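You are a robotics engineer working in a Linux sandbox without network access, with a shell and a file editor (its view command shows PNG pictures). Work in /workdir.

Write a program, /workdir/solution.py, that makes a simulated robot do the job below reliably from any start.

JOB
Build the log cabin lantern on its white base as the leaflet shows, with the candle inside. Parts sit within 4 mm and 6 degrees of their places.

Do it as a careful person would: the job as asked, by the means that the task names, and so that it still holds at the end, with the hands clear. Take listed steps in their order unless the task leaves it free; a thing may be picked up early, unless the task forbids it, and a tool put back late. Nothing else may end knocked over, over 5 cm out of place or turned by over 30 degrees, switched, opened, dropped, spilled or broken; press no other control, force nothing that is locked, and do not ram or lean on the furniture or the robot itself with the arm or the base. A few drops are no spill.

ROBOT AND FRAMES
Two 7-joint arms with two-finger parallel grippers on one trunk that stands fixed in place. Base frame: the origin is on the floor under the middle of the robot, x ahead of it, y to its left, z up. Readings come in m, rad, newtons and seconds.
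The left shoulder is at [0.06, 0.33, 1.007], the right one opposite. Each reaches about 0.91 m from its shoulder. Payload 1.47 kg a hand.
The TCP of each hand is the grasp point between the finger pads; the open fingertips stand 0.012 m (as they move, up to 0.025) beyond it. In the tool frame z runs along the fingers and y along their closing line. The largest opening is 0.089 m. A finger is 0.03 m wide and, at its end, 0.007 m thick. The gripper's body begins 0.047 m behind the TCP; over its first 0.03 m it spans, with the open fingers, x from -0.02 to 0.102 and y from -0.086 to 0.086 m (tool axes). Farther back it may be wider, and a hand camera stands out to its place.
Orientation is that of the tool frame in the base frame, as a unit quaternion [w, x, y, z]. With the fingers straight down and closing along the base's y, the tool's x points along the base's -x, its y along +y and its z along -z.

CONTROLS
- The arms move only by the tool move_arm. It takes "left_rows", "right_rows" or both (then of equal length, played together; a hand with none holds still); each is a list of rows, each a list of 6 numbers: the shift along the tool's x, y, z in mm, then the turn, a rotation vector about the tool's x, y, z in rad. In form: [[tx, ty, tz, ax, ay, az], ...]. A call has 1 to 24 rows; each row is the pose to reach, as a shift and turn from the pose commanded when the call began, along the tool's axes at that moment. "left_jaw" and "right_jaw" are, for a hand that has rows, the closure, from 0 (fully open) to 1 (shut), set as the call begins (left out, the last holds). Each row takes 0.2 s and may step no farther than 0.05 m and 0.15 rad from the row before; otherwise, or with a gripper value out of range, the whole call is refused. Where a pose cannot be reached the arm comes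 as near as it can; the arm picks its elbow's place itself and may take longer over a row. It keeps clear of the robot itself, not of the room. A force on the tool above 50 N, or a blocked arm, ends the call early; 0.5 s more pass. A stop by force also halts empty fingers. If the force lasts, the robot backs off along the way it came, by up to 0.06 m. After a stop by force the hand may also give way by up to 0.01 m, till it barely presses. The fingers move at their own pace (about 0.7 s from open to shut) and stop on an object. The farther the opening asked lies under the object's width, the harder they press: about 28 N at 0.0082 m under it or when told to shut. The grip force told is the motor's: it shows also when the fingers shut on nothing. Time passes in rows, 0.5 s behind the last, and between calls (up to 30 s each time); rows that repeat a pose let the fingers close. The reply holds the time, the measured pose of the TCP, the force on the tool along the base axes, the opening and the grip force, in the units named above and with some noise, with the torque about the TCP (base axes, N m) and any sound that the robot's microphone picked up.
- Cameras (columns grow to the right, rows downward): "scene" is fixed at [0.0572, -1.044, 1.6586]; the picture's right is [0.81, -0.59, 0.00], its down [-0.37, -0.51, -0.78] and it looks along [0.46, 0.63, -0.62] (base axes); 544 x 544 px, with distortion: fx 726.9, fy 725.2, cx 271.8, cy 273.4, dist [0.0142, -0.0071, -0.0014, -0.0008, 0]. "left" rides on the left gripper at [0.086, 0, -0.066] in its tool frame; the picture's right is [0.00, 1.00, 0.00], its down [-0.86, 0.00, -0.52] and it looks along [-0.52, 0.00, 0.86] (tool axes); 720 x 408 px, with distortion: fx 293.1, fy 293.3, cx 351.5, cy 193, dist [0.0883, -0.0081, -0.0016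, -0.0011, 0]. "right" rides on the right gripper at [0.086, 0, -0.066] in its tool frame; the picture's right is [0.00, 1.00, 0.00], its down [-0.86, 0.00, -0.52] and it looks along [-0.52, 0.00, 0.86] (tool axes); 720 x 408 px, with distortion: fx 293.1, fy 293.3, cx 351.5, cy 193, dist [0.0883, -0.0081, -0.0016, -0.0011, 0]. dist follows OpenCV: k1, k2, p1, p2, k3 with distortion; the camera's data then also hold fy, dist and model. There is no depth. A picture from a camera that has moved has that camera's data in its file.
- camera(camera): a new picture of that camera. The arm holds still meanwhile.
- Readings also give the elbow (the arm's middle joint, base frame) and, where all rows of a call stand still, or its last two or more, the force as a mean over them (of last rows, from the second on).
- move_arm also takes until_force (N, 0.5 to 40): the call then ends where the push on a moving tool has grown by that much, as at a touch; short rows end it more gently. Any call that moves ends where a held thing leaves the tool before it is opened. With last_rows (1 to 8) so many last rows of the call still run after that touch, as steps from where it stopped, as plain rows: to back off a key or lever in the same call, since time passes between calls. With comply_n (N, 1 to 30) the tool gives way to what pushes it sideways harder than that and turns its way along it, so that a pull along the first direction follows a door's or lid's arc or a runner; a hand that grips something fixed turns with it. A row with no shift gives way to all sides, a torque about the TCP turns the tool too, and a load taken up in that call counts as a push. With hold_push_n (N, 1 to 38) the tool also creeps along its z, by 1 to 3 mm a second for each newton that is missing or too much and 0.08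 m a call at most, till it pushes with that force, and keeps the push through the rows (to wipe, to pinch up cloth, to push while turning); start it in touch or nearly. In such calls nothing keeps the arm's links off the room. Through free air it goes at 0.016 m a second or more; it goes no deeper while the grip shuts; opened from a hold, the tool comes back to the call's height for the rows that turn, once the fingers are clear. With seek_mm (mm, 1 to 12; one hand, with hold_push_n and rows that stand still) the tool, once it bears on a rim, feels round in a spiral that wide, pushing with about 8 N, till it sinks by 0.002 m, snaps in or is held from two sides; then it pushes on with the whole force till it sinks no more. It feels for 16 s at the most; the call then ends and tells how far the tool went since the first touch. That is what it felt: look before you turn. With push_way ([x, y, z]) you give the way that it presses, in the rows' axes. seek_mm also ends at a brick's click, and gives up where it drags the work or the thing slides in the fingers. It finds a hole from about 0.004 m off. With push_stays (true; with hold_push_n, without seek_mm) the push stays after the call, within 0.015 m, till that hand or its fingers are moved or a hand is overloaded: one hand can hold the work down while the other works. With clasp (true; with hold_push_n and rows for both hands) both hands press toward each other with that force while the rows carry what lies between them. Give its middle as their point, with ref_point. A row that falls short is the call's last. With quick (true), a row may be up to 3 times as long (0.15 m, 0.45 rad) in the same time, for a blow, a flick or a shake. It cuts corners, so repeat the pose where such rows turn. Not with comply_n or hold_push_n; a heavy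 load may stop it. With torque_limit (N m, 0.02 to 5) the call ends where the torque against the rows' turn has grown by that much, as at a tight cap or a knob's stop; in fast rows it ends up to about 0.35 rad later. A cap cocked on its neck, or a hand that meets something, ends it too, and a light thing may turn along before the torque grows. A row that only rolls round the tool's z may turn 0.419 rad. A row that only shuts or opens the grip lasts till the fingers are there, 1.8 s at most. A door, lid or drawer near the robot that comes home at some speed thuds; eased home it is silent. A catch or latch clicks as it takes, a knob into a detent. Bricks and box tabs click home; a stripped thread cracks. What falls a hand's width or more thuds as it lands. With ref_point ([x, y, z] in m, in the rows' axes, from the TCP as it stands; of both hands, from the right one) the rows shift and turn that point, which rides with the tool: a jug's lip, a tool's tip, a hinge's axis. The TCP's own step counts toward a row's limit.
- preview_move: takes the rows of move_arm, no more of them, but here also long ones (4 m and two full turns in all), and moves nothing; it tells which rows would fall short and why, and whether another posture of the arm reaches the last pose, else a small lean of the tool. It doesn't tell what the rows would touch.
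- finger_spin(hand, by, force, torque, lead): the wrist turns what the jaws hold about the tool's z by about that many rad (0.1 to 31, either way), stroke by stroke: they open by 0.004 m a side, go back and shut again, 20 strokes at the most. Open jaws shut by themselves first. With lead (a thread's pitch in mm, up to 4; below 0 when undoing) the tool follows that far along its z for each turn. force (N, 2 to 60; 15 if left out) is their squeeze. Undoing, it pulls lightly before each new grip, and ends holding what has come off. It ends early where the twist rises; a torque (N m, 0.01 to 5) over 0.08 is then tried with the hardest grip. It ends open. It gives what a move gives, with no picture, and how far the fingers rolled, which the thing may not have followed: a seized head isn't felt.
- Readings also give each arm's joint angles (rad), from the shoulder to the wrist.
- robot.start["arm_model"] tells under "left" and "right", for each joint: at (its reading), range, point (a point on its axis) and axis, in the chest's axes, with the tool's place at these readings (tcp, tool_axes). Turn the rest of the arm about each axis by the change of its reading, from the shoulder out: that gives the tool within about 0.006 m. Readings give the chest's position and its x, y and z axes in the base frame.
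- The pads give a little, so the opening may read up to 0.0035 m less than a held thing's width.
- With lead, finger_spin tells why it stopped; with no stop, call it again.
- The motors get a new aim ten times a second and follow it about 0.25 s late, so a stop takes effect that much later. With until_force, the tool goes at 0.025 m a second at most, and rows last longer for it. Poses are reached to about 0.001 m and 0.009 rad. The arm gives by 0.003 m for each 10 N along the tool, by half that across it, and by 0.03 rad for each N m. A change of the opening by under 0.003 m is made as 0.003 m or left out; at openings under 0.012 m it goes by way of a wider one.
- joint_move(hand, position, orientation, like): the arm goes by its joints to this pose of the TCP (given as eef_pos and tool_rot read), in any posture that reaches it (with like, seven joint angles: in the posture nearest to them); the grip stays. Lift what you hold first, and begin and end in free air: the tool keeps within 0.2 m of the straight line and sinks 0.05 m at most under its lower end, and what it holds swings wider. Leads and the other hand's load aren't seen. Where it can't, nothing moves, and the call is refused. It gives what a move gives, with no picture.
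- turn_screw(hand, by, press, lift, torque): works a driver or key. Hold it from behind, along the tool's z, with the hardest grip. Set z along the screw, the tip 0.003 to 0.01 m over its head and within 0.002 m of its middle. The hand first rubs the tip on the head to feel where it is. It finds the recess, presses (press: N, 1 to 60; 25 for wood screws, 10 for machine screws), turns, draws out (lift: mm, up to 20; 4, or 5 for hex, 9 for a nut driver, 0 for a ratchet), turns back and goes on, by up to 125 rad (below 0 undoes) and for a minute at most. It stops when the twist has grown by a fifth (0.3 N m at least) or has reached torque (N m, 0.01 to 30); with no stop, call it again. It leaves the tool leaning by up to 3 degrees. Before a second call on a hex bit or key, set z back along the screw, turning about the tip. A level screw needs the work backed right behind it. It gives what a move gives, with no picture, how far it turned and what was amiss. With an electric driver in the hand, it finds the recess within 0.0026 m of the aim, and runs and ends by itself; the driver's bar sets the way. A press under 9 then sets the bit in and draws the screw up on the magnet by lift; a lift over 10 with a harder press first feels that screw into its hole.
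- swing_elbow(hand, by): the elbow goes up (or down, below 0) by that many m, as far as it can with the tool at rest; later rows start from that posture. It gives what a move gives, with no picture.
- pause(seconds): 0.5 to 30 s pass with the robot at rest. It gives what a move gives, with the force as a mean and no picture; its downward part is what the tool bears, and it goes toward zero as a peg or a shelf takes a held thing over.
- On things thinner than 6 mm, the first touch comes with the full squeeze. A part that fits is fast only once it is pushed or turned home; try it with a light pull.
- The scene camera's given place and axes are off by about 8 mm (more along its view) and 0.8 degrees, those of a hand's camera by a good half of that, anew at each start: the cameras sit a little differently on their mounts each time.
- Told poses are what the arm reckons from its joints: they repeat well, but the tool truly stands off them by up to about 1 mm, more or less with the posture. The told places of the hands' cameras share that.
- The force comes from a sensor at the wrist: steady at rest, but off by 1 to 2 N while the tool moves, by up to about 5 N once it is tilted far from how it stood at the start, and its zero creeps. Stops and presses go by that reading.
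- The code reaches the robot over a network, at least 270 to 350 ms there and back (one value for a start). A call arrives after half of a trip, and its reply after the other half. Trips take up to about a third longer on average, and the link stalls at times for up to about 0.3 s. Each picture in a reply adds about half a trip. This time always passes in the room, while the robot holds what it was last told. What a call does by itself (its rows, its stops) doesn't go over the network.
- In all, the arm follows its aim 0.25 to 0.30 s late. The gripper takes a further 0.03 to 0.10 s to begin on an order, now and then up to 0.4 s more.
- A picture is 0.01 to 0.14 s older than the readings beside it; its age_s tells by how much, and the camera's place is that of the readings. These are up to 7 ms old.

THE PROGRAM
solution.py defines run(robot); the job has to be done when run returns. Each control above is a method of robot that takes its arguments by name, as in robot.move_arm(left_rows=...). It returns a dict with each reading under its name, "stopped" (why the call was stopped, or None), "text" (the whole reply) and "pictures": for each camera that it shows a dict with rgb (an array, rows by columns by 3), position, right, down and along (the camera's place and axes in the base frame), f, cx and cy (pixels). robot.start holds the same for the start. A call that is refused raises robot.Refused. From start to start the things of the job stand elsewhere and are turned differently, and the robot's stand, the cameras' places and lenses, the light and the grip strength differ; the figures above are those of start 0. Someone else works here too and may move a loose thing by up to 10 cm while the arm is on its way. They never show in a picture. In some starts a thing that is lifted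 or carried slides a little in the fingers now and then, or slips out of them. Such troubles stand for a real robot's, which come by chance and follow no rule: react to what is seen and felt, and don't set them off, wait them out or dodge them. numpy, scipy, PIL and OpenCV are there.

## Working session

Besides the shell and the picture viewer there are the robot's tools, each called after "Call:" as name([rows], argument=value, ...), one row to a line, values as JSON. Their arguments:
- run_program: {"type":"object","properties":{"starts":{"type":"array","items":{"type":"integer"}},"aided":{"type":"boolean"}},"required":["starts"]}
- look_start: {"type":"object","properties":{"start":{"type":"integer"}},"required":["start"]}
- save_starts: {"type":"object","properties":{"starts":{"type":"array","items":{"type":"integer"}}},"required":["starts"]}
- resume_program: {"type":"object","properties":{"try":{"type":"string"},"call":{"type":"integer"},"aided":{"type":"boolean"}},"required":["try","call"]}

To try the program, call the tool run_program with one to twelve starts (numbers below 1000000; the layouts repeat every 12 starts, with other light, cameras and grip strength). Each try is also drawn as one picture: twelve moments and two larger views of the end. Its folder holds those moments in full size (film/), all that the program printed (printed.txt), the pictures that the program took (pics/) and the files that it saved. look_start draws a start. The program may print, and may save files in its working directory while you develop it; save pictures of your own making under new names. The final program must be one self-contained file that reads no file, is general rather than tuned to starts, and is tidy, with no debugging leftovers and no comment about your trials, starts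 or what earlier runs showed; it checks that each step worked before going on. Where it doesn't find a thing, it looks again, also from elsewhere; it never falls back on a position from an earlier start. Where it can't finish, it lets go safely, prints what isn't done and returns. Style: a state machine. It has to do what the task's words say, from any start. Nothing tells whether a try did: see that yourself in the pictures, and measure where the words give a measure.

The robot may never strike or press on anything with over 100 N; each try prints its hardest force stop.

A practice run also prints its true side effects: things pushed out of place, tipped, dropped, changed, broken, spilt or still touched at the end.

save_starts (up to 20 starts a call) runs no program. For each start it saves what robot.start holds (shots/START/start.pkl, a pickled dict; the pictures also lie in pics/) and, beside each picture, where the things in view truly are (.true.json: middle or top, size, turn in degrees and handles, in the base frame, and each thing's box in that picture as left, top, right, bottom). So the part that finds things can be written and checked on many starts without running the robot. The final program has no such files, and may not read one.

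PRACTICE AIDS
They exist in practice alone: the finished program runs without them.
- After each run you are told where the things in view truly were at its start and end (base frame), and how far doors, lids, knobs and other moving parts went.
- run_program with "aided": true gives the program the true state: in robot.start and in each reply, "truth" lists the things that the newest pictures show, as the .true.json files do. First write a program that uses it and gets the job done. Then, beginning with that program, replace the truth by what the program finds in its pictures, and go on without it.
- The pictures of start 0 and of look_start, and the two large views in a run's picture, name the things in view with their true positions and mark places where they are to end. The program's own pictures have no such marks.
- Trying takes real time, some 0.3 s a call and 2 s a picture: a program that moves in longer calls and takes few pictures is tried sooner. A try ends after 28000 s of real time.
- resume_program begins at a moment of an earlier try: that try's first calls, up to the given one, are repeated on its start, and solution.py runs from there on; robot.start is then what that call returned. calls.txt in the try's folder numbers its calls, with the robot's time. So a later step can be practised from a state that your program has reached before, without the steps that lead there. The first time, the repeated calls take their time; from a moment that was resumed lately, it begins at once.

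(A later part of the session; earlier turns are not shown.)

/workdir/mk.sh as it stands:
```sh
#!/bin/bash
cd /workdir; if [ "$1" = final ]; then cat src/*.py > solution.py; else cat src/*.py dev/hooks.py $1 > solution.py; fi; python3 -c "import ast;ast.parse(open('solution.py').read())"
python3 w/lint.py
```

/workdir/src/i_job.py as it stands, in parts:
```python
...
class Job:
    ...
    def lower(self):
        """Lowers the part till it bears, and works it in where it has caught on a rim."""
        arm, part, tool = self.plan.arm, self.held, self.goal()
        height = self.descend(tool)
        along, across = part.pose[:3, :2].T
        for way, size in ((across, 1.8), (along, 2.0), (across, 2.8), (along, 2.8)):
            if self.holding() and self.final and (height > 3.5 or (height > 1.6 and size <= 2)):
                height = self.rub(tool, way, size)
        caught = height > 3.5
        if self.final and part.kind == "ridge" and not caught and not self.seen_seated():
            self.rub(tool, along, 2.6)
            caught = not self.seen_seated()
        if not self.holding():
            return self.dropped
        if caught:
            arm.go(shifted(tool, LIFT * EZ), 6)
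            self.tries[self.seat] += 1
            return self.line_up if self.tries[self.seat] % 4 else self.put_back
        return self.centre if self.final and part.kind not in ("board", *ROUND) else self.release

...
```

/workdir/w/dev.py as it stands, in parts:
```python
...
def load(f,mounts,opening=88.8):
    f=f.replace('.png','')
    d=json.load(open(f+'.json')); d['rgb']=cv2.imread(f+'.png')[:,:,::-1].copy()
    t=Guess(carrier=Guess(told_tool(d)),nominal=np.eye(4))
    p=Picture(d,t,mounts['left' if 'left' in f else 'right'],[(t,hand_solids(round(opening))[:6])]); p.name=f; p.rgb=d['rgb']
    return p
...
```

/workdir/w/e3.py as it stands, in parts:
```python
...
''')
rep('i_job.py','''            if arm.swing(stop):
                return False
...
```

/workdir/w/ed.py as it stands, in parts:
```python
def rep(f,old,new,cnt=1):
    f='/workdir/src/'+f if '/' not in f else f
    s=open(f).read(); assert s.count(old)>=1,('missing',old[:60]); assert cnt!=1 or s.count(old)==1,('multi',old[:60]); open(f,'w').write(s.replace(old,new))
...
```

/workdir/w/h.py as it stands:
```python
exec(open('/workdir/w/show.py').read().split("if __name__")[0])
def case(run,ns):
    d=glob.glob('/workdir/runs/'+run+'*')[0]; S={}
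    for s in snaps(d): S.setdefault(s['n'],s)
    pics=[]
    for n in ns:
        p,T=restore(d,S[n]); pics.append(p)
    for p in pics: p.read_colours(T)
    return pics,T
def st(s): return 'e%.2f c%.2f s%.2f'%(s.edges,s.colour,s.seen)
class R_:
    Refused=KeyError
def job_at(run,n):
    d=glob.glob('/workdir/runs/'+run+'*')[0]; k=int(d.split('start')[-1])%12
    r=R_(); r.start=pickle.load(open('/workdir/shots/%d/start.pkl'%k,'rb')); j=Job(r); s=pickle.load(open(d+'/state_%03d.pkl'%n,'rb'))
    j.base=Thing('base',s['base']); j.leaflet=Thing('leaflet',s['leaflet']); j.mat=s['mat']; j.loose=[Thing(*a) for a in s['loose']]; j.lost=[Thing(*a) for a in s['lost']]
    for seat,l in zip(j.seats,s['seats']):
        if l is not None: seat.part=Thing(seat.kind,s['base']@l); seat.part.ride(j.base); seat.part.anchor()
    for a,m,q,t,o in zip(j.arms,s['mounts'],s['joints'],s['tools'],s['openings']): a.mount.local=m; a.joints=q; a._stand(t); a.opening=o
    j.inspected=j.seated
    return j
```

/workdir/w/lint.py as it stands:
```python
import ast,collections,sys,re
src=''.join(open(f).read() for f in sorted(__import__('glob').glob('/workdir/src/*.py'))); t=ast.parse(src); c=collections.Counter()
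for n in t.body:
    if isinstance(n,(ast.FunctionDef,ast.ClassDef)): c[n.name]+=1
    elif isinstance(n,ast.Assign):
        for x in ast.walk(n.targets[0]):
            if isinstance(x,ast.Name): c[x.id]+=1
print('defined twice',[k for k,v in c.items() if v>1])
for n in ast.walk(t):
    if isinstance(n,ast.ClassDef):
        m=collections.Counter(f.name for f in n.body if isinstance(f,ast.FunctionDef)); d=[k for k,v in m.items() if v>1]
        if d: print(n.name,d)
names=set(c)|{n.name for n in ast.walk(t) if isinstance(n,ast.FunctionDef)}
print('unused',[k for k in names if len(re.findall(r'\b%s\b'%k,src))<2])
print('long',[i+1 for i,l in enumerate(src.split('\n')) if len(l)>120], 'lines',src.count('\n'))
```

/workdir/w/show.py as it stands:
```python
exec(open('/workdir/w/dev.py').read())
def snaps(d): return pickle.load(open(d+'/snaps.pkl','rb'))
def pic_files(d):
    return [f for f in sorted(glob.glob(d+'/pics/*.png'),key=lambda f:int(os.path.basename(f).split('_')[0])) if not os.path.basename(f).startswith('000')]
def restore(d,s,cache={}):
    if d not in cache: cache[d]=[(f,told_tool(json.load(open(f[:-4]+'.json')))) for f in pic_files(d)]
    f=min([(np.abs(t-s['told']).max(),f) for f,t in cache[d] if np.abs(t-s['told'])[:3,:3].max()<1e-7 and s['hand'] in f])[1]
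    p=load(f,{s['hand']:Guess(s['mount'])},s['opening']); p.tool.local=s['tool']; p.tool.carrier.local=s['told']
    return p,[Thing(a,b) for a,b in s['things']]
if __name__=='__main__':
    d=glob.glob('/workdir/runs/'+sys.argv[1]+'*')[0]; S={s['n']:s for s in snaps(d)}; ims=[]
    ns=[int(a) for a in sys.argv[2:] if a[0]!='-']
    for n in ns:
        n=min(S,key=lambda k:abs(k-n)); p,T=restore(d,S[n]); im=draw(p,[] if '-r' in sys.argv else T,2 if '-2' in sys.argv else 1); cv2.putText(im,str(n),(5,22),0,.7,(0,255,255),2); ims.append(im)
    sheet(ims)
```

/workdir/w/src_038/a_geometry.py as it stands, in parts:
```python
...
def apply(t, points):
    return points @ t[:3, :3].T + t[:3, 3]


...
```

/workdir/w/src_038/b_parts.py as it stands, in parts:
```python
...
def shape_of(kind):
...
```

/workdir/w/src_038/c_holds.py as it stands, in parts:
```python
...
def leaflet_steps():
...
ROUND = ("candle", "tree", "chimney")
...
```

```bash
cd /workdir && grep -n "insp" dev/hooks.py | head; cat > w/t85.py <<'E'
exec(open('/workdir/w/h.py').read())
for d in sorted(sum([glob.glob('/workdir/runs/'+a+'*') for a in sys.argv[1:]],[])):
    fs=sorted(glob.glob(d+'/state_*'))
    if not fs: continue
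    s=pickle.load(open(fs[-1],'rb')); seats=[x for st_ in leaflet_steps() for x in st_]; out={}
    for seat,l in zip(seats,s['seats']):
        if l is None: continue
        m=shape_of(seat.kind).middle; e=apply(l,m)-apply(seat.local,m)
        out[seat.kind]=max(out.get(seat.kind,(0,0)),(round(float(np.linalg.norm(e)),1),tuple(e.round(1).tolist())))
    w=max(out,key=lambda k:out[k]) if out else None
    if w: print(d[14:],sum(l is not None for l in s['seats']),' '.join('%s %.1f'%(k[:5],out[k][0]) for k in ('pale log','gable','ridge','board','chimney') if k in out),'|',w,out[w][1])
E
python3 w/t85.py 021 027 030 037 038 039 040
```

```text
25:        t0 = _tm.process_time(); _log(name.upper()); pre = [(s_, s_.part) for s_ in self.seats if s_.part]; was = list(self.inspected); nxt = f(self)
31:        if name == 'inspect':
34:                if p_ not in was or s_.part is None or u.worth < 0.7 and u.seen > .2: _log('  insp', 'ok ' if s_.part else 'BAD', p_.kind, o, 'e%.2f c%.2f s%.2f' % (u.edges, u.colour, u.seen), 'abs %.1f' % np.linalg.norm(p_.middle - apply(self.base.pose @ s_.local, p_.shape.middle)))
42:for _n in [n for n in 'survey search choose approach grasp carry dropped line_up lower put_back release finish inspect centre hand_over slide'.split() if hasattr(Job, n)]: _wrap_state(_n)
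103:        pts = np.array([(0, 0, 20.), (86, 0, -66), (0, 60, -60), (0, -60, -60)]); A, B = np.linspace(a, joints, 13), np.linspace(a, b, 13); R = _STATE['router']
021_start24 19 pale  1.5 gable 1.1 ridge 1.2 board 1.3 chimn 1.6 | chimney (-1.5, -0.6, 0.2)
021_start26 19 pale  1.5 gable 0.9 ridge 1.2 board 1.5 chimn 1.4 | board (-0.7, -1.3, 0.3)
021_start28 19 pale  0.8 gable 1.0 ridge 0.2 board 1.1 chimn 0.5 | board (-0.2, -1.0, 0.3)
021_start29 19 pale  1.6 gable 1.3 ridge 1.1 board 1.3 chimn 1.2 | pale log (-1.5, -0.5, -0.1)
021_start30 19 pale  0.6 gable 0.8 ridge 1.0 board 1.8 chimn 1.5 | board (1.3, -1.2, 0.4)
021_start31 19 pale  0.6 gable 1.3 ridge 0.9 board 0.8 chimn 0.9 | gable (0.2, 1.1, 0.6)
021_start32 19 pale  1.4 gable 1.2 ridge 1.1 board 1.6 chimn 1.3 | board (-0.9, -1.3, 0.2)
021_start34 19 pale  1.2 gable 1.3 ridge 0.7 board 1.3 chimn 1.1 | gable (0.5, 0.9, 0.7)
027_start12 19 pale  0.7 gable 1.1 ridge 1.1 board 1.7 chimn 1.5 | board (-1.6, 0.5, -0.3)
027_start16 19 pale  0.7 gable 0.7 ridge 0.9 board 0.9 chimn 1.5 | chimney (-1.0, -1.1, 0.3)
027_start18 19 pale  1.1 gable 0.9 ridge 0.1 board 1.3 chimn 0.4 | board (0.4, 0.8, 1.0)
027_start19 19 pale  1.7 gable 0.6 ridge 0.6 board 1.0 chimn 0.6 | pale log (-1.6, -0.7, 0.3)
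030_start100 19 pale  0.7 gable 1.0 ridge 0.6 board 1.3 chimn 1.0 | tree (0.3, -1.0, -0.7)
030_start101 19 pale  0.8 gable 0.8 ridge 1.1 board 1.3 chimn 1.0 | board (-0.6, -1.1, 0.3)
030_start102 19 pale  0.9 gable 1.1 ridge 0.6 board 1.4 chimn 1.0 | board (-0.8, -1.1, 0.2)
030_start103 19 pale  1.6 gable 0.7 ridge 0.3 board 1.2 chimn 0.7 | pale log (1.5, -0.3, -0.3)
030_start104 19 pale  0.8 gable 0.6 ridge 0.5 board 1.2 chimn 1.0 | tree (0.4, -0.2, -1.1)
030_start105 19 pale  0.6 gable 1.5 ridge 0.7 board 1.7 chimn 1.0 | board (0.9, 1.3, 0.5)
030_start106 19 pale  0.8 gable 0.8 ridge 1.0 board 1.9 chimn 0.9 | board (-1.5, -1.2, 0.2)
030_start107 19 pale  2.2 gable 1.6 ridge 1.7 board 2.2 chimn 2.2 | pale log (1.5, -1.6, -0.3)
037_start107 19 pale  0.9 gable 0.4 ridge 0.6 board 1.1 chimn 1.5 | chimney (0.1, -1.4, 0.3)
038_start103 19 pale  1.0 gable 0.7 ridge 0.5 board 0.5 chimn 1.1 | dark log (-0.5, -2.3, -1.1)
038_start108 19 pale  0.6 gable 1.3 ridge 0.8 board 1.1 chimn 0.8 | gable (0.8, -0.7, 0.6)
038_start109 12 pale  1.6 gable 1.0 | short log (0.5, -1.5, 2.6)
038_start110 19 pale  0.8 gable 2.2 ridge 1.2 board 1.4 chimn 1.8 | gable (-0.1, 2.2, 0.4)
038_start111 19 pale  1.7 gable 1.6 ridge 2.1 board 1.9 chimn 2.5 | chimney (-2.2, -1.2, 0.0)
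038_start112 19 pale  1.1 gable 0.9 ridge 0.9 board 1.4 chimn 1.2 | board (-1.2, 0.3, 0.7)
038_start113 10 pale  2.1 | pale log (-0.8, 1.7, 0.8)
039_start113 19 pale  1.0 gable 1.1 ridge 0.9 board 1.4 chimn 1.5 | chimney (-0.1, -1.4, 0.5)
040_start109 19 pale  1.1 gable 1.3 ridge 1.5 board 1.8 chimn 2.3 | chimney (-0.8, -2.2, 0.4)
040_start114 19 pale  0.9 gable 1.2 ridge 1.0 board 1.3 chimn 0.9 | board (-0.4, -1.3, 0.1)
040_start115 19 pale  0.7 gable 0.7 ridge 0.6 board 1.5 chimn 0.9 | board (0.3, 1.4, 0.3)
040_start116 19 pale  1.1 gable 1.9 ridge 2.3 board 2.0 chimn 2.4 | chimney (-1.3, -2.0, 0.0)
040_start117 19 pale  1.1 gable 1.8 ridge 1.0 board 2.0 chimn 0.5 | board (0.9, 1.6, 0.9)
040_start118 18 pale  1.9 gable 2.8 ridge 2.2 board 3.5 chimn 2.4 | board (3.0, 1.7, 0.4)
040_start119 19 pale  1.2 gable 0.8 ridge 0.3 board 1.7 chimn 0.5 | board (-1.4, 0.1, -0.8)
040_start120 19 pale  0.7 gable 1.1 ridge 1.3 board 2.5 chimn 1.3 | board (-2.3, -1.2, 0.1)
040_start122 19 pale  1.2 gable 0.8 ridge 1.6 board 2.3 chimn 1.7 | board (-2.2, -0.6, 0.3)
040_start123 19 pale  1.0 gable 0.9 ridge 0.3 board 1.6 chimn 0.4 | board (-1.3, -0.9, 0.1)
040_start124 19 pale  1.2 gable 1.7 ridge 2.1 board 2.1 chimn 2.5 | chimney (-1.0, -2.3, 0.2)
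040_start125 19 pale  0.9 gable 1.0 ridge 0.4 board 1.7 chimn 0.7 | board (1.1, -1.2, 0.4)
```

```bash
cd /workdir && python3 - <<'E'
exec(open('w/ed.py').read())
rep('i_job.py','part.kind not in ("board", *ROUND) else self.release','part.kind not in ("board", "candle", "tree") else self.release')
E
./mk.sh
```

```text
defined twice []
unused []
long [] lines 2431
```

Call:
run_program(starts=[128])

```text
start 128: the program ran to its end; ended at 1075 s after 488 calls; force stops 0; side effects: none; picture: runs/041_start128/film.png
truly, at the start (base frame, m): cabin base middle [0.721, -0.05, 0.755], turned -92.0 degrees; battery candle middle [0.562, 0.072, 0.758], turned -109.0 degrees; long dark log middle [0.654, 0.257, 0.751], turned -87.0 degrees; long dark log middle [0.863, 0.173, 0.751], turned -87.0 degrees; short log middle [0.594, -0.235, 0.751], turned 1.0 degrees; short log middle [0.61, -0.301, 0.751], turned -7.0 degrees; long pale log middle [0.528, 0.223, 0.751], turned -87.0 degrees; long pale log middle [0.704, 0.243, 0.751], turned -87.0 degrees; short log middle [0.582, -0.358, 0.751], turned -4.0 degrees; short log middle [0.601, -0.411, 0.751], turned -4.0 degrees; long pale log middle [0.604, 0.222, 0.751], turned -94.0 degrees; long pale log middle [0.761, 0.224, 0.751], turned -95.0 degrees; gable middle [0.632, 0.396, 0.773], turned -6.0 degrees; gable middle [0.764, -0.498, 0.773], turned -18.0 degrees; ridge beam middle [0.879, -0.287, 0.76], turned -66.0 degrees; roof board middle [0.549, -0.074, 0.751], turned -96.0 degrees
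truly, at the end (base frame, m): cabin base middle [0.721, -0.05, 0.755], turned -92.0 degrees; battery candle middle [0.723, -0.026, 0.774], turned -111.0 degrees; long dark log middle [0.773, -0.027, 0.767], turned -93.0 degrees; long dark log middle [0.673, -0.024, 0.767], turned -93.0 degrees; short log middle [0.72, -0.095, 0.778], turned -2.0 degrees; short log middle [0.727, 0.045, 0.778], turned -2.0 degrees; long pale log middle [0.673, -0.023, 0.789], turned -92.0 degrees; long pale log middle [0.773, -0.028, 0.81], turned -92.0 degrees; short log middle [0.726, 0.045, 0.8], turned -2.0 degrees; short log middle [0.72, -0.095, 0.8], turned -3.0 degrees; long pale log middle [0.773, -0.028, 0.789], turned -93.0 degrees; long pale log middle [0.673, -0.023, 0.81], turned -92.0 degrees; gable middle [0.726, 0.045, 0.844], turned -2.0 degrees; gable middle [0.72, -0.095, 0.844], turned -3.0 degrees; ridge beam middle [0.723, -0.025, 0.881], turned -93.0 degrees; roof board middle [0.771, -0.028, 0.857], turned -93.0 degrees
The lantern is built.
```

```bash
cd /workdir && python3 w/sum.py 041 -q | cut -c1-170; python3 w/t85.py 041; cp -r src w/src_041; cat mk.sh
```

```text
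== 041_start128 1074 488  The lantern is built.
     150 60 BASE [-2.2 0.2 0.1 -0. -0. 0.1]
      heights 2.1 1.9 2.0  368 162  pale log [
      heights 2.0 2.1 1.8  998 456  chimney [7
   worst seat 1.2 inspected 1.3
041_start128 19 pale  0.7 gable 0.6 ridge 0.7 board 1.2 chimn 0.6 | tree (0.5, 0.4, -1.1)
#!/bin/bash
cd /workdir; if [ "$1" = final ]; then cat src/*.py > solution.py; else cat src/*.py dev/hooks.py $1 > solution.py; fi; python3 -c "import ast;ast.parse(open('solution.py').read())"
python3 w/lint.py
```

Call:
run_program(starts=[130,131,132,133,134,135,136,137,138,139,140,141])

```text
start 130: the program ran to its end; ended at 1046 s after 482 calls; force stops 0; side effects: none; picture: runs/042_start130/film.png
truly, at the start (base frame, m): cabin base middle [0.707, -0.03, 0.755], turned -90.0 degrees; battery candle middle [0.521, 0.09, 0.758], turned -88.0 degrees; long dark log middle [0.657, 0.231, 0.751], turned -89.0 degrees; long dark log middle [0.803, 0.232, 0.751], turned -84.0 degrees; short log middle [0.606, -0.229, 0.751], turned -8.0 degrees; short log middle [0.59, -0.286, 0.751], turned -5.0 degrees; long pale log middle [0.538, 0.226, 0.751], turned -96.0 degrees; long pale log middle [0.697, 0.235, 0.751], turned -90.0 degrees; short log middle [0.602, -0.364, 0.751], turned -2.0 degrees; short log middle [0.603, -0.412, 0.751], turned -2.0 degrees; long pale log middle [0.59, 0.238, 0.751], turned -89.0 degrees; long pale log middle [0.751, 0.235, 0.751], turned -90.0 degrees; gable middle [0.598, 0.402, 0.773], turned -23.0 degrees; gable middle [0.749, -0.511, 0.773], turned 11.0 degrees; ridge beam middle [0.877, -0.289, 0.76], turned -67.0 degrees; roof board middle [0.557, -0.082, 0.751], turned -91.0 degrees
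truly, at the end (base frame, m): cabin base middle [0.707, -0.03, 0.755], turned -90.0 degrees; long dark log middle [0.757, -0.005, 0.767], turned -90.0 degrees; short log middle [0.707, -0.075, 0.778], turned 0.0 degrees; long pale log middle [0.757, -0.004, 0.81], turned -90.0 degrees; long pale log middle [0.757, -0.004, 0.789], turned -90.0 degrees; short log middle [0.707, -0.075, 0.8], turned 0.0 degrees; gable middle [0.707, 0.065, 0.844], turned 0.0 degrees; gable middle [0.707, -0.075, 0.844], turned 0.0 degrees; ridge beam middle [0.707, -0.004, 0.881], turned -90.0 degrees; roof board middle [0.659, -0.004, 0.857], turned -90.0 degrees; roof board middle [0.755, -0.005, 0.857], turned -90.0 degrees; chimney middle [0.707, -0.003, 0.905], turned -102.0 degrees; fir tree middle [0.659, -0.144, 0.797], turned -100.0 degrees; fir tree middle [0.755, -0.145, 0.797], turned -84.0 degrees
The lantern is built.

start 131: the program ran to its end; ended at 1031 s after 469 calls; force stops 0; side effects: none; picture: runs/042_start131/film.png
truly, at the start (base frame, m): cabin base middle [0.712, -0.053, 0.755], turned -89.0 degrees; battery candle middle [0.563, 0.076, 0.758], turned -105.0 degrees; long dark log middle [0.648, 0.263, 0.751], turned -94.0 degrees; long dark log middle [0.828, 0.234, 0.751], turned -75.0 degrees; short log middle [0.6, -0.234, 0.751], turned 1.0 degrees; short log middle [0.586, -0.288, 0.751], turned 10.0 degrees; long pale log middle [0.531, 0.224, 0.751], turned -82.0 degrees; long pale log middle [0.707, 0.24, 0.751], turned -87.0 degrees; short log middle [0.604, -0.348, 0.751], turned 4.0 degrees; short log middle [0.58, -0.398, 0.751], turned 5.0 degrees; long pale log middle [0.6, 0.239, 0.751], turned -90.0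 degrees; long pale log middle [0.751, 0.235, 0.751], turned -90.0 degrees; gable middle [0.63, 0.399, 0.773], turned -6.0 degrees; gable middle [0.749, -0.506, 0.773], turned -16.0 degrees; ridge beam middle [0.854, -0.337, 0.76], turned -88.0 degrees; roof board middle [0.544, -0.078, 0.751], turned -88.0 degrees
truly, at the end (base frame, m): cabin base middle [0.712, -0.053, 0.755], turned -89.0 degrees; battery candle middle [0.712, -0.029, 0.774], turned -110.0 degrees; long dark log middle [0.662, -0.03, 0.767], turned -89.0 degrees; long dark log middle [0.762, -0.027, 0.767], turned -88.0 degrees; short log middle [0.711, 0.041, 0.778], turned 2.0 degrees; long pale log middle [0.763, -0.026, 0.81], turned -89.0 degrees; long pale log middle [0.662, -0.03, 0.81], turned -89.0 degrees; short log middle [0.711, 0.041, 0.8], turned 2.0 degrees; long pale log middle [0.763, -0.027, 0.789], turned -89.0 degrees; long pale log middle [0.663, -0.03, 0.789], turned -88.0 degrees; gable middle [0.711, 0.042, 0.844], turned 2.0 degrees; gable middle [0.714, -0.098, 0.844], turned 2.0 degrees; ridge beam middle [0.713, -0.028, 0.881], turned -89.0 degrees; roof board middle [0.76, -0.026, 0.858], turned -89.0 degrees; roof board middle [0.664, -0.029, 0.858], turned -89.0 degrees; chimney middle [0.713, -0.028, 0.905], turned -71.0 degrees
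The lantern is built.

start 132: the program ran to its end; ended at 1295 s after 574 calls; force stops 0; side effects: none; picture: runs/042_start132/film.png
truly, at the start (base frame, m): cabin base middle [0.71, -0.048, 0.755], turned -88.0 degrees; battery candle middle [0.553, 0.07, 0.758], turned -73.0 degrees; long dark log middle [0.65, 0.216, 0.751], turned -95.0 degrees; long dark log middle [0.792, 0.249, 0.751], turned -91.0 degrees; short log middle [0.579, -0.231, 0.751], turned -1.0 degrees; short log middle [0.583, -0.29, 0.751], turned -2.0 degrees; long pale log middle [0.534, 0.221, 0.751], turned -83.0 degrees; long pale log middle [0.702, 0.228, 0.751], turned -89.0 degrees; short log middle [0.594, -0.353, 0.751], turned 10.0 degrees; short log middle [0.584, -0.41, 0.751], turned -1.0 degrees; long pale log middle [0.589, 0.235, 0.751], turned -90.0 degrees; long pale log middle [0.747, 0.216, 0.751], turned -89.0 degrees; gable middle [0.643, 0.364, 0.773], turned 3.0 degrees; gable middle [0.766, -0.523, 0.773], turned 20.0 degrees; ridge beam middle [0.918, -0.34, 0.76], turned -83.0 degrees; roof board middle [0.542, -0.084, 0.751], turned -88.0 degrees
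truly, at the end (base frame, m): cabin base middle [0.71, -0.048, 0.755], turned -88.0 degrees; long dark log middle [0.759, -0.021, 0.767], turned -88.0 degrees; long dark log middle [0.659, -0.024, 0.767], turned -88.0 degrees; short log middle [0.712, -0.093, 0.778], turned 2.0 degrees; long pale log middle [0.76, -0.022, 0.789], turned -89.0 degrees; long pale log middle [0.659, -0.025, 0.81], turned -89.0 degrees; short log middle [0.711, -0.093, 0.8], turned 1.0 degrees; long pale log middle [0.759, -0.022, 0.81], turned -89.0 degrees; long pale log middle [0.66, -0.024, 0.789], turned -89.0 degrees; gable middle [0.708, 0.047, 0.844], turned 1.0 degrees; gable middle [0.71, -0.093, 0.844], turned 1.0 degrees; ridge beam middle [0.709, -0.024, 0.881], turned -89.0 degrees; roof board middle [0.757, -0.022, 0.857], turned -89.0 degrees; roof board middle [0.661, -0.023, 0.857], turned -89.0 degrees; chimney middle [0.709, -0.023, 0.905], turned -108.0 degrees; fir tree middle [0.665, -0.164, 0.797], turned -78.0 degrees
The lantern is built.

start 133: the program ran to its end; ended at 1130 s after 507 calls; force stops 0; side effects: none; picture: runs/042_start133/film.png
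truly, at the start (base frame, m): cabin base middle [0.712, -0.046, 0.755], turned -88.0 degrees; battery candle middle [0.528, 0.075, 0.758], turned -75.0 degrees; long dark log middle [0.637, 0.249, 0.751], turned -86.0 degrees; long dark log middle [0.81, 0.249, 0.751], turned -88.0 degrees; short log middle [0.592, -0.239, 0.751], turned -6.0 degrees; short log middle [0.579, -0.299, 0.751], turned 5.0 degrees; long pale log middle [0.539, 0.228, 0.751], turned -97.0 degrees; long pale log middle [0.697, 0.219, 0.751], turned -86.0 degrees; short log middle [0.589, -0.354, 0.751], turned 1.0 degrees; short log middle [0.595, -0.401, 0.751], turned -4.0 degrees; long pale log middle [0.589, 0.235, 0.751], turned -90.0 degrees; long pale log middle [0.75, 0.236, 0.751], turned -94.0 degrees; gable middle [0.642, 0.386, 0.773], turned 0.0 degrees; gable middle [0.803, -0.509, 0.773], turned -20.0 degrees; ridge beam middle [0.886, -0.344, 0.76], turned -106.0 degrees; roof board middle [0.548, -0.078, 0.751], turned -93.0 degrees
truly, at the end (base frame, m): cabin base middle [0.713, -0.046, 0.755], turned -88.0 degrees; long dark log middle [0.762, -0.019, 0.767], turned -88.0 degrees; long dark log middle [0.662, -0.023, 0.767], turned -88.0 degrees; short log middle [0.71, 0.049, 0.778], turned 2.0 degrees; long pale log middle [0.762, -0.019, 0.81], turned -88.0 degrees; long pale log middle [0.663, -0.024, 0.789], turned -88.0 degrees; short log middle [0.71, 0.049, 0.8], turned 2.0 degrees; long pale log middle [0.662, -0.024, 0.81], turned -88.0 degrees; long pale log middle [0.763, -0.019, 0.789], turned -88.0 degrees; gable middle [0.709, 0.049, 0.844], turned 2.0 degrees; gable middle [0.714, -0.091, 0.844], turned 2.0 degrees; ridge beam middle [0.712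, -0.02, 0.881], turned -88.0 degrees; roof board middle [0.76, -0.02, 0.857], turned -88.0 degrees; roof board middle [0.664, -0.022, 0.857], turned -88.0 degrees; chimney middle [0.712, -0.02, 0.905], turned -98.0 degrees; fir tree middle [0.67, -0.163, 0.797], turned -104.0 degrees
The lantern is built.

start 134: the program ran to its end; ended at 1161 s after 517 calls; force stops 0; side effects: none; picture: runs/042_start134/film.png
truly, at the start (base frame, m): cabin base middle [0.726, -0.054, 0.755], turned -89.0 degrees; battery candle middle [0.583, 0.059, 0.758], turned -90.0 degrees; long dark log middle [0.639, 0.21, 0.751], turned -96.0 degrees; long dark log middle [0.807, 0.208, 0.751], turned -89.0 degrees; short log middle [0.582, -0.236, 0.751], turned 4.0 degrees; short log middle [0.579, -0.308, 0.751], turned -1.0 degrees; long pale log middle [0.522, 0.244, 0.751], turned -83.0 degrees; long pale log middle [0.709, 0.222, 0.751], turned -91.0 degrees; short log middle [0.6, -0.35, 0.751], turned 0.0 degrees; short log middle [0.593, -0.419, 0.751], turned 1.0 degrees; long pale log middle [0.586, 0.248, 0.751], turned -88.0 degrees; long pale log middle [0.755, 0.249, 0.751], turned -91.0 degrees; gable middle [0.629, 0.396, 0.773], turned -17.0 degrees; gable middle [0.746, -0.498, 0.773], turned -1.0 degrees; ridge beam middle [0.845, -0.361, 0.76], turned -112.0 degrees; roof board middle [0.553, -0.086, 0.751], turned -90.0 degrees
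truly, at the end (base frame, m): cabin base middle [0.726, -0.054, 0.755], turned -89.0 degrees; battery candle middle [0.724, -0.029, 0.774], turned -88.0 degrees; long dark log middle [0.775, -0.028, 0.767], turned -89.0 degrees; long dark log middle [0.676, -0.031, 0.767], turned -89.0 degrees; short log middle [0.725, 0.041, 0.778], turned 2.0 degrees; long pale log middle [0.775, -0.029, 0.81], turned -89.0 degrees; long pale log middle [0.675, -0.03, 0.789], turned -89.0 degrees; short log middle [0.727, -0.1, 0.778], turned 1.0 degrees; short log middle [0.726, -0.099, 0.8], turned 1.0 degrees; long pale log middle [0.775, -0.028, 0.789], turned -89.0 degrees; long pale log middle [0.675, -0.03, 0.81], turned -89.0 degrees; gable middle [0.724, 0.041, 0.844], turned 1.0 degrees; gable middle [0.726, -0.099, 0.844], turned 1.0 degrees; ridge beam middle [0.725, -0.028, 0.881], turned -89.0 degrees; roof board middle [0.773, -0.028, 0.857], turned -89.0 degrees; roof board middle [0.677, -0.029, 0.857], turned -89.0 degrees
The lantern is built.

start 135: the program ran to its end; ended at 1071 s after 484 calls; force stops 0; side effects: none; picture: runs/042_start135/film.png
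truly, at the start (base frame, m): cabin base middle [0.712, -0.029, 0.755], turned -92.0 degrees; battery candle middle [0.564, 0.051, 0.758], turned -84.0 degrees; long dark log middle [0.643, 0.235, 0.751], turned -90.0 degrees; long dark log middle [0.807, 0.247, 0.751], turned -95.0 degrees; short log middle [0.6, -0.24, 0.751], turned 0.0 degrees; short log middle [0.591, -0.295, 0.751], turned -11.0 degrees; long pale log middle [0.547, 0.216, 0.751], turned -92.0 degrees; long pale log middle [0.7, 0.232, 0.751], turned -83.0 degrees; short log middle [0.582, -0.359, 0.751], turned -5.0 degrees; short log middle [0.597, -0.413, 0.751], turned -4.0 degrees; long pale log middle [0.589, 0.235, 0.751], turned -90.0 degrees; long pale log middle [0.751, 0.235, 0.751], turned -90.0 degrees; gable middle [0.585, 0.39, 0.773], turned 16.0 degrees; gable middle [0.858, -0.496, 0.773], turned -16.0 degrees; ridge beam middle [0.881, -0.338, 0.76], turned -81.0 degrees; roof board middle [0.556, -0.101, 0.751], turned -92.0 degrees
truly, at the end (base frame, m): cabin base middle [0.712, -0.029, 0.755], turned -92.0 degrees; battery candle middle [0.713, -0.004, 0.774], turned -86.0 degrees; long dark log middle [0.763, -0.007, 0.767], turned -92.0 degrees; long dark log middle [0.663, -0.003, 0.767], turned -92.0 degrees; short log middle [0.716, 0.066, 0.778], turned -2.0 degrees; long pale log middle [0.763, -0.006, 0.789], turned -93.0 degrees; long pale log middle [0.663, -0.002, 0.81], turned -93.0 degrees; short log middle [0.717, 0.066, 0.8], turned -3.0 degrees; long pale log middle [0.763, -0.006, 0.81], turned -92.0 degrees; long pale log middle [0.663, -0.002, 0.789], turned -93.0 degrees; gable middle [0.716, 0.066, 0.844], turned -2.0 degrees; gable middle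 [0.709, -0.074, 0.844], turned -3.0 degrees; ridge beam middle [0.712, -0.004, 0.881], turned -93.0 degrees; roof board middle [0.761, -0.005, 0.857], turned -92.0 degrees; roof board middle [0.664, -0.002, 0.857], turned -92.0 degrees; chimney middle [0.712, -0.003, 0.905], turned -74.0 degrees
The lantern is built.

start 136: the program ran to its end; ended at 1086 s after 486 calls; force stops 0; side effects: none; picture: runs/042_start136/film.png
truly, at the start (base frame, m): cabin base middle [0.717, -0.036, 0.755], turned -91.0 degrees; battery candle middle [0.53, 0.078, 0.758], turned -102.0 degrees; long dark log middle [0.653, 0.235, 0.751], turned -87.0 degrees; long dark log middle [0.822, 0.265, 0.751], turned -82.0 degrees; short log middle [0.601, -0.228, 0.751], turned 9.0 degrees; short log middle [0.575, -0.28, 0.751], turned 1.0 degrees; long pale log middle [0.546, 0.215, 0.751], turned -92.0 degrees; long pale log middle [0.706, 0.234, 0.751], turned -90.0 degrees; short log middle [0.6, -0.338, 0.751], turned 12.0 degrees; short log middle [0.596, -0.405, 0.751], turned -3.0 degrees; long pale log middle [0.597, 0.237, 0.751], turned -95.0 degrees; long pale log middle [0.751, 0.235, 0.751], turned -90.0 degrees; gable middle [0.606, 0.37, 0.773], turned -4.0 degrees; gable middle [0.843, -0.51, 0.773], turned -11.0 degrees; ridge beam middle [0.916, -0.255, 0.76], turned -109.0 degrees; roof board middle [0.551, -0.084, 0.751], turned -90.0 degrees
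truly, at the end (base frame, m): cabin base middle [0.718, -0.036, 0.755], turned -91.0 degrees; battery candle middle [0.719, -0.011, 0.774], turned -104.0 degrees; long dark log middle [0.768, -0.012, 0.767], turned -92.0 degrees; long dark log middle [0.668, -0.009, 0.767], turned -92.0 degrees; short log middle [0.721, 0.06, 0.778], turned -2.0 degrees; short log middle [0.717, -0.08, 0.778], turned -1.0 degrees; long pale log middle [0.769, -0.012, 0.81], turned -92.0 degrees; long pale log middle [0.669, -0.009, 0.81], turned -92.0 degrees; short log middle [0.721, 0.059, 0.8], turned -2.0 degrees; short log middle [0.717, -0.081, 0.8], turned -2.0 degrees; long pale log middle [0.769, -0.012, 0.789], turned -92.0 degrees; long pale log middle [0.669, -0.009, 0.789], turned -92.0 degrees; gable middle [0.721, 0.059, 0.844], turned -2.0 degrees; gable middle [0.716, -0.081, 0.844], turned -2.0 degrees; ridge beam middle [0.718, -0.01, 0.881], turned -92.0 degrees; roof board middle [0.766, -0.012, 0.857], turned -92.0 degrees
The lantern is built.

start 137: the program ran to its end; ended at 1099 s after 499 calls; force stops 0; side effects: none; picture: runs/042_start137/film.png
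truly, at the start (base frame, m): cabin base middle [0.716, -0.031, 0.755], turned -87.0 degrees; battery candle middle [0.586, 0.088, 0.758], turned -88.0 degrees; long dark log middle [0.646, 0.254, 0.751], turned -85.0 degrees; long dark log middle [0.816, 0.274, 0.751], turned -92.0 degrees; short log middle [0.6, -0.24, 0.751], turned 0.0 degrees; short log middle [0.575, -0.302, 0.751], turned 2.0 degrees; long pale log middle [0.532, 0.245, 0.751], turned -101.0 degrees; long pale log middle [0.697, 0.235, 0.751], turned -90.0 degrees; short log middle [0.606, -0.359, 0.751], turned -4.0 degrees; short log middle [0.606, -0.407, 0.751], turned -3.0 degrees; long pale log middle [0.593, 0.241, 0.751], turned -87.0 degrees; long pale log middle [0.745, 0.239, 0.751], turned -90.0 degrees; gable middle [0.603, 0.399, 0.773], turned -14.0 degrees; gable middle [0.764, -0.511, 0.773], turned -17.0 degrees; ridge beam middle [0.918, -0.303, 0.76], turned -56.0 degrees; roof board middle [0.559, -0.103, 0.751], turned -84.0 degrees
truly, at the end (base frame, m): cabin base middle [0.716, -0.031, 0.755], turned -87.0 degrees; battery candle middle [0.714, -0.006, 0.774], turned -85.0 degrees; long dark log middle [0.765, -0.003, 0.767], turned -87.0 degrees; long dark log middle [0.665, -0.008, 0.767], turned -87.0 degrees; short log middle [0.712, 0.064, 0.778], turned 3.0 degrees; short log middle [0.719, -0.076, 0.778], turned 3.0 degrees; long pale log middle [0.665, -0.008, 0.789], turned -87.0 degrees; long pale log middle [0.765, -0.004, 0.81], turned -88.0 degrees; short log middle [0.712, 0.064, 0.8], turned 3.0 degrees; short log middle [0.719, -0.076, 0.8], turned 3.0 degrees; long pale log middle [0.665, -0.008, 0.81], turned -88.0 degrees; long pale log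 middle [0.766, -0.004, 0.789], turned -87.0 degrees; gable middle [0.713, 0.065, 0.844], turned 2.0 degrees; gable middle [0.719, -0.076, 0.844], turned 3.0 degrees; ridge beam middle [0.716, -0.005, 0.881], turned -88.0 degrees; roof board middle [0.668, -0.007, 0.857], turned -88.0 degrees
The lantern is built.

start 138: the program ran to its end; ended at 1086 s after 479 calls; force stops 0; side effects: none; picture: runs/042_start138/film.png
truly, at the start (base frame, m): cabin base middle [0.738, -0.024, 0.755], turned -87.0 degrees; battery candle middle [0.581, 0.064, 0.758], turned -101.0 degrees; long dark log middle [0.64, 0.238, 0.751], turned -93.0 degrees; long dark log middle [0.815, 0.259, 0.751], turned -96.0 degrees; short log middle [0.6, -0.238, 0.751], turned 4.0 degrees; short log middle [0.61, -0.29, 0.751], turned 7.0 degrees; long pale log middle [0.513, 0.171, 0.751], turned -93.0 degrees; long pale log middle [0.707, 0.241, 0.751], turned -87.0 degrees; short log middle [0.612, -0.347, 0.751], turned -3.0 degrees; short log middle [0.61, -0.415, 0.751], turned 1.0 degrees; long pale log middle [0.584, 0.245, 0.751], turned -92.0 degrees; long pale log middle [0.754, 0.253, 0.751], turned -91.0 degrees; gable middle [0.631, 0.389, 0.773], turned -15.0 degrees; gable middle [0.737, -0.48, 0.773], turned 9.0 degrees; ridge beam middle [0.829, -0.323, 0.76], turned -93.0 degrees; roof board middle [0.555, -0.099, 0.751], turned -89.0 degrees
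truly, at the end (base frame, m): cabin base middle [0.738, -0.024, 0.755], turned -87.0 degrees; battery candle middle [0.736, 0.001, 0.774], turned -96.0 degrees; long dark log middle [0.787, 0.003, 0.767], turned -87.0 degrees; long dark log middle [0.688, -0.002, 0.767], turned -87.0 degrees; short log middle [0.734, 0.07, 0.778], turned 3.0 degrees; long pale log middle [0.688, -0.003, 0.81], turned -87.0 degrees; long pale log middle [0.688, -0.002, 0.789], turned -87.0 degrees; short log middle [0.734, 0.07, 0.8], turned 3.0 degrees; long pale log middle [0.788, 0.003, 0.789], turned -87.0 degrees; long pale log middle [0.787, 0.003, 0.81], turned -87.0 degrees; gable middle [0.734, 0.07, 0.844], turned 3.0 degrees; gable middle [0.741, -0.07, 0.844], turned 3.0 degrees; ridge beam middle [0.737, 0.0, 0.881], turned -87.0 degrees; roof board middle [0.785, 0.002, 0.857], turned -87.0 degrees; roof board middle [0.689, -0.001, 0.857], turned -87.0 degrees; chimney middle [0.737, 0.0, 0.905], turned -84.0 degrees
The lantern is built.

start 139: the program ran to its end; ended at 1037 s after 484 calls; force stops 0; side effects: none; picture: runs/042_start139/film.png
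truly, at the start (base frame, m): cabin base middle [0.721, -0.065, 0.755], turned -91.0 degrees; battery candle middle [0.575, 0.059, 0.758], turned -71.0 degrees; long dark log middle [0.654, 0.218, 0.751], turned -92.0 degrees; long dark log middle [0.819, 0.198, 0.751], turned -104.0 degrees; short log middle [0.572, -0.244, 0.751], turned -4.0 degrees; short log middle [0.6, -0.295, 0.751], turned 0.0 degrees; long pale log middle [0.545, 0.224, 0.751], turned -90.0 degrees; long pale log middle [0.698, 0.235, 0.751], turned -90.0 degrees; short log middle [0.594, -0.35, 0.751], turned 5.0 degrees; short log middle [0.596, -0.416, 0.751], turned 2.0 degrees; long pale log middle [0.593, 0.234, 0.751], turned -93.0 degrees; long pale log middle [0.75, 0.241, 0.751], turned -85.0 degrees; gable middle [0.601, 0.397, 0.773], turned -5.0 degrees; gable middle [0.759, -0.495, 0.773], turned -5.0 degrees; ridge beam middle [0.877, -0.295, 0.76], turned -69.0 degrees; roof board middle [0.553, -0.09, 0.751], turned -94.0 degrees
truly, at the end (base frame, m): cabin base middle [0.721, -0.065, 0.755], turned -91.0 degrees; battery candle middle [0.722, -0.04, 0.774], turned -72.0 degrees; long dark log middle [0.772, -0.041, 0.767], turned -91.0 degrees; long dark log middle [0.672, -0.039, 0.767], turned -91.0 degrees; short log middle [0.721, -0.11, 0.778], turned -1.0 degrees; short log middle [0.724, 0.03, 0.778], turned -1.0 degrees; long pale log middle [0.773, -0.041, 0.789], turned -91.0 degrees; long pale log middle [0.673, -0.039, 0.81], turned -91.0 degrees; short log middle [0.724, 0.03, 0.8], turned -1.0 degrees; long pale log middle [0.773, -0.041, 0.81], turned -91.0 degrees; long pale log middle [0.673, -0.039, 0.789], turned -91.0 degrees; gable middle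 [0.724, 0.031, 0.844], turned -1.0 degrees; gable middle [0.722, -0.109, 0.844], turned -1.0 degrees; ridge beam middle [0.722, -0.04, 0.881], turned -91.0 degrees; roof board middle [0.771, -0.04, 0.857], turned -91.0 degrees; roof board middle [0.675, -0.038, 0.857], turned -91.0 degrees
The lantern is built.

start 140: the program ran to its end; ended at 1082 s after 492 calls; force stops 0; side effects: none; picture: runs/042_start140/film.png
truly, at the start (base frame, m): cabin base middle [0.721, -0.05, 0.755], turned -92.0 degrees; battery candle middle [0.562, 0.072, 0.758], turned -109.0 degrees; long dark log middle [0.654, 0.257, 0.751], turned -87.0 degrees; long dark log middle [0.863, 0.173, 0.751], turned -87.0 degrees; short log middle [0.594, -0.235, 0.751], turned 1.0 degrees; short log middle [0.61, -0.301, 0.751], turned -7.0 degrees; long pale log middle [0.528, 0.223, 0.751], turned -87.0 degrees; long pale log middle [0.704, 0.243, 0.751], turned -87.0 degrees; short log middle [0.582, -0.358, 0.751], turned -4.0 degrees; short log middle [0.601, -0.411, 0.751], turned -4.0 degrees; long pale log middle [0.604, 0.222, 0.751], turned -94.0 degrees; long pale log middle [0.761, 0.224, 0.751], turned -95.0 degrees; gable middle [0.632, 0.396, 0.773], turned -6.0 degrees; gable middle [0.764, -0.498, 0.773], turned -18.0 degrees; ridge beam middle [0.879, -0.287, 0.76], turned -66.0 degrees; roof board middle [0.549, -0.074, 0.751], turned -96.0 degrees
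truly, at the end (base frame, m): cabin base middle [0.721, -0.05, 0.755], turned -92.0 degrees; battery candle middle [0.723, -0.025, 0.774], turned -112.0 degrees; long dark log middle [0.773, -0.028, 0.767], turned -93.0 degrees; long dark log middle [0.673, -0.024, 0.767], turned -93.0 degrees; short log middle [0.72, -0.095, 0.778], turned -2.0 degrees; long pale log middle [0.773, -0.028, 0.81], turned -93.0 degrees; long pale log middle [0.674, -0.024, 0.789], turned -93.0 degrees; short log middle [0.72, -0.095, 0.8], turned -2.0 degrees; long pale log middle [0.774, -0.027, 0.789], turned -93.0 degrees; long pale log middle [0.673, -0.023, 0.81], turned -92.0 degrees; gable middle [0.726, 0.045, 0.844], turned -3.0 degrees; gable middle [0.719, -0.095, 0.844], turned -2.0 degrees; ridge beam middle [0.722, -0.024, 0.881], turned -92.0 degrees; roof board middle [0.771, -0.027, 0.857], turned -93.0 degrees; roof board middle [0.674, -0.022, 0.857], turned -93.0 degrees; chimney middle [0.723, -0.024, 0.905], turned -68.0 degrees
The lantern is built.

start 141: the program ran to its end; ended at 1045 s after 476 calls; force stops 0; side effects: none; picture: runs/042_start141/film.png
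truly, at the start (base frame, m): cabin base middle [0.716, -0.047, 0.755], turned -91.0 degrees; battery candle middle [0.528, 0.092, 0.758], turned -77.0 degrees; long dark log middle [0.645, 0.228, 0.751], turned -93.0 degrees; long dark log middle [0.897, 0.22, 0.751], turned -85.0 degrees; short log middle [0.617, -0.24, 0.751], turned 4.0 degrees; short log middle [0.59, -0.301, 0.751], turned -2.0 degrees; long pale log middle [0.519, 0.258, 0.751], turned -96.0 degrees; long pale log middle [0.697, 0.235, 0.751], turned -90.0 degrees; short log middle [0.59, -0.353, 0.751], turned -4.0 degrees; short log middle [0.611, -0.407, 0.751], turned 2.0 degrees; long pale log middle [0.586, 0.256, 0.751], turned -85.0 degrees; long pale log middle [0.792, 0.222, 0.751], turned -72.0 degrees; gable middle [0.596, 0.418, 0.773], turned 22.0 degrees; gable middle [0.788, -0.5, 0.773], turned -26.0 degrees; ridge beam middle [0.86, -0.292, 0.76], turned -90.0 degrees; roof board middle [0.57, -0.054, 0.751], turned -89.0 degrees
truly, at the end (base frame, m): cabin base middle [0.716, -0.047, 0.755], turned -91.0 degrees; battery candle middle [0.717, -0.021, 0.774], turned -79.0 degrees; long dark log middle [0.767, -0.022, 0.767], turned -91.0 degrees; long dark log middle [0.667, -0.021, 0.767], turned -91.0 degrees; short log middle [0.718, 0.048, 0.778], turned 0.0 degrees; long pale log middle [0.766, -0.022, 0.81], turned -91.0 degrees; long pale log middle [0.667, -0.022, 0.789], turned -91.0 degrees; short log middle [0.718, 0.048, 0.8], turned 0.0 degrees; long pale log middle [0.767, -0.023, 0.789], turned -91.0 degrees; long pale log middle [0.666, -0.023, 0.81], turned -91.0 degrees; gable middle [0.717, 0.048, 0.844], turned 0.0 degrees; gable middle [0.715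, -0.092, 0.844], turned 0.0 degrees; ridge beam middle [0.716, -0.021, 0.881], turned -91.0 degrees; roof board middle [0.668, -0.022, 0.858], turned -91.0 degrees; roof board middle [0.764, -0.021, 0.858], turned -91.0 degrees; chimney middle [0.716, -0.021, 0.905], turned -120.0 degrees
The lantern is built.
```

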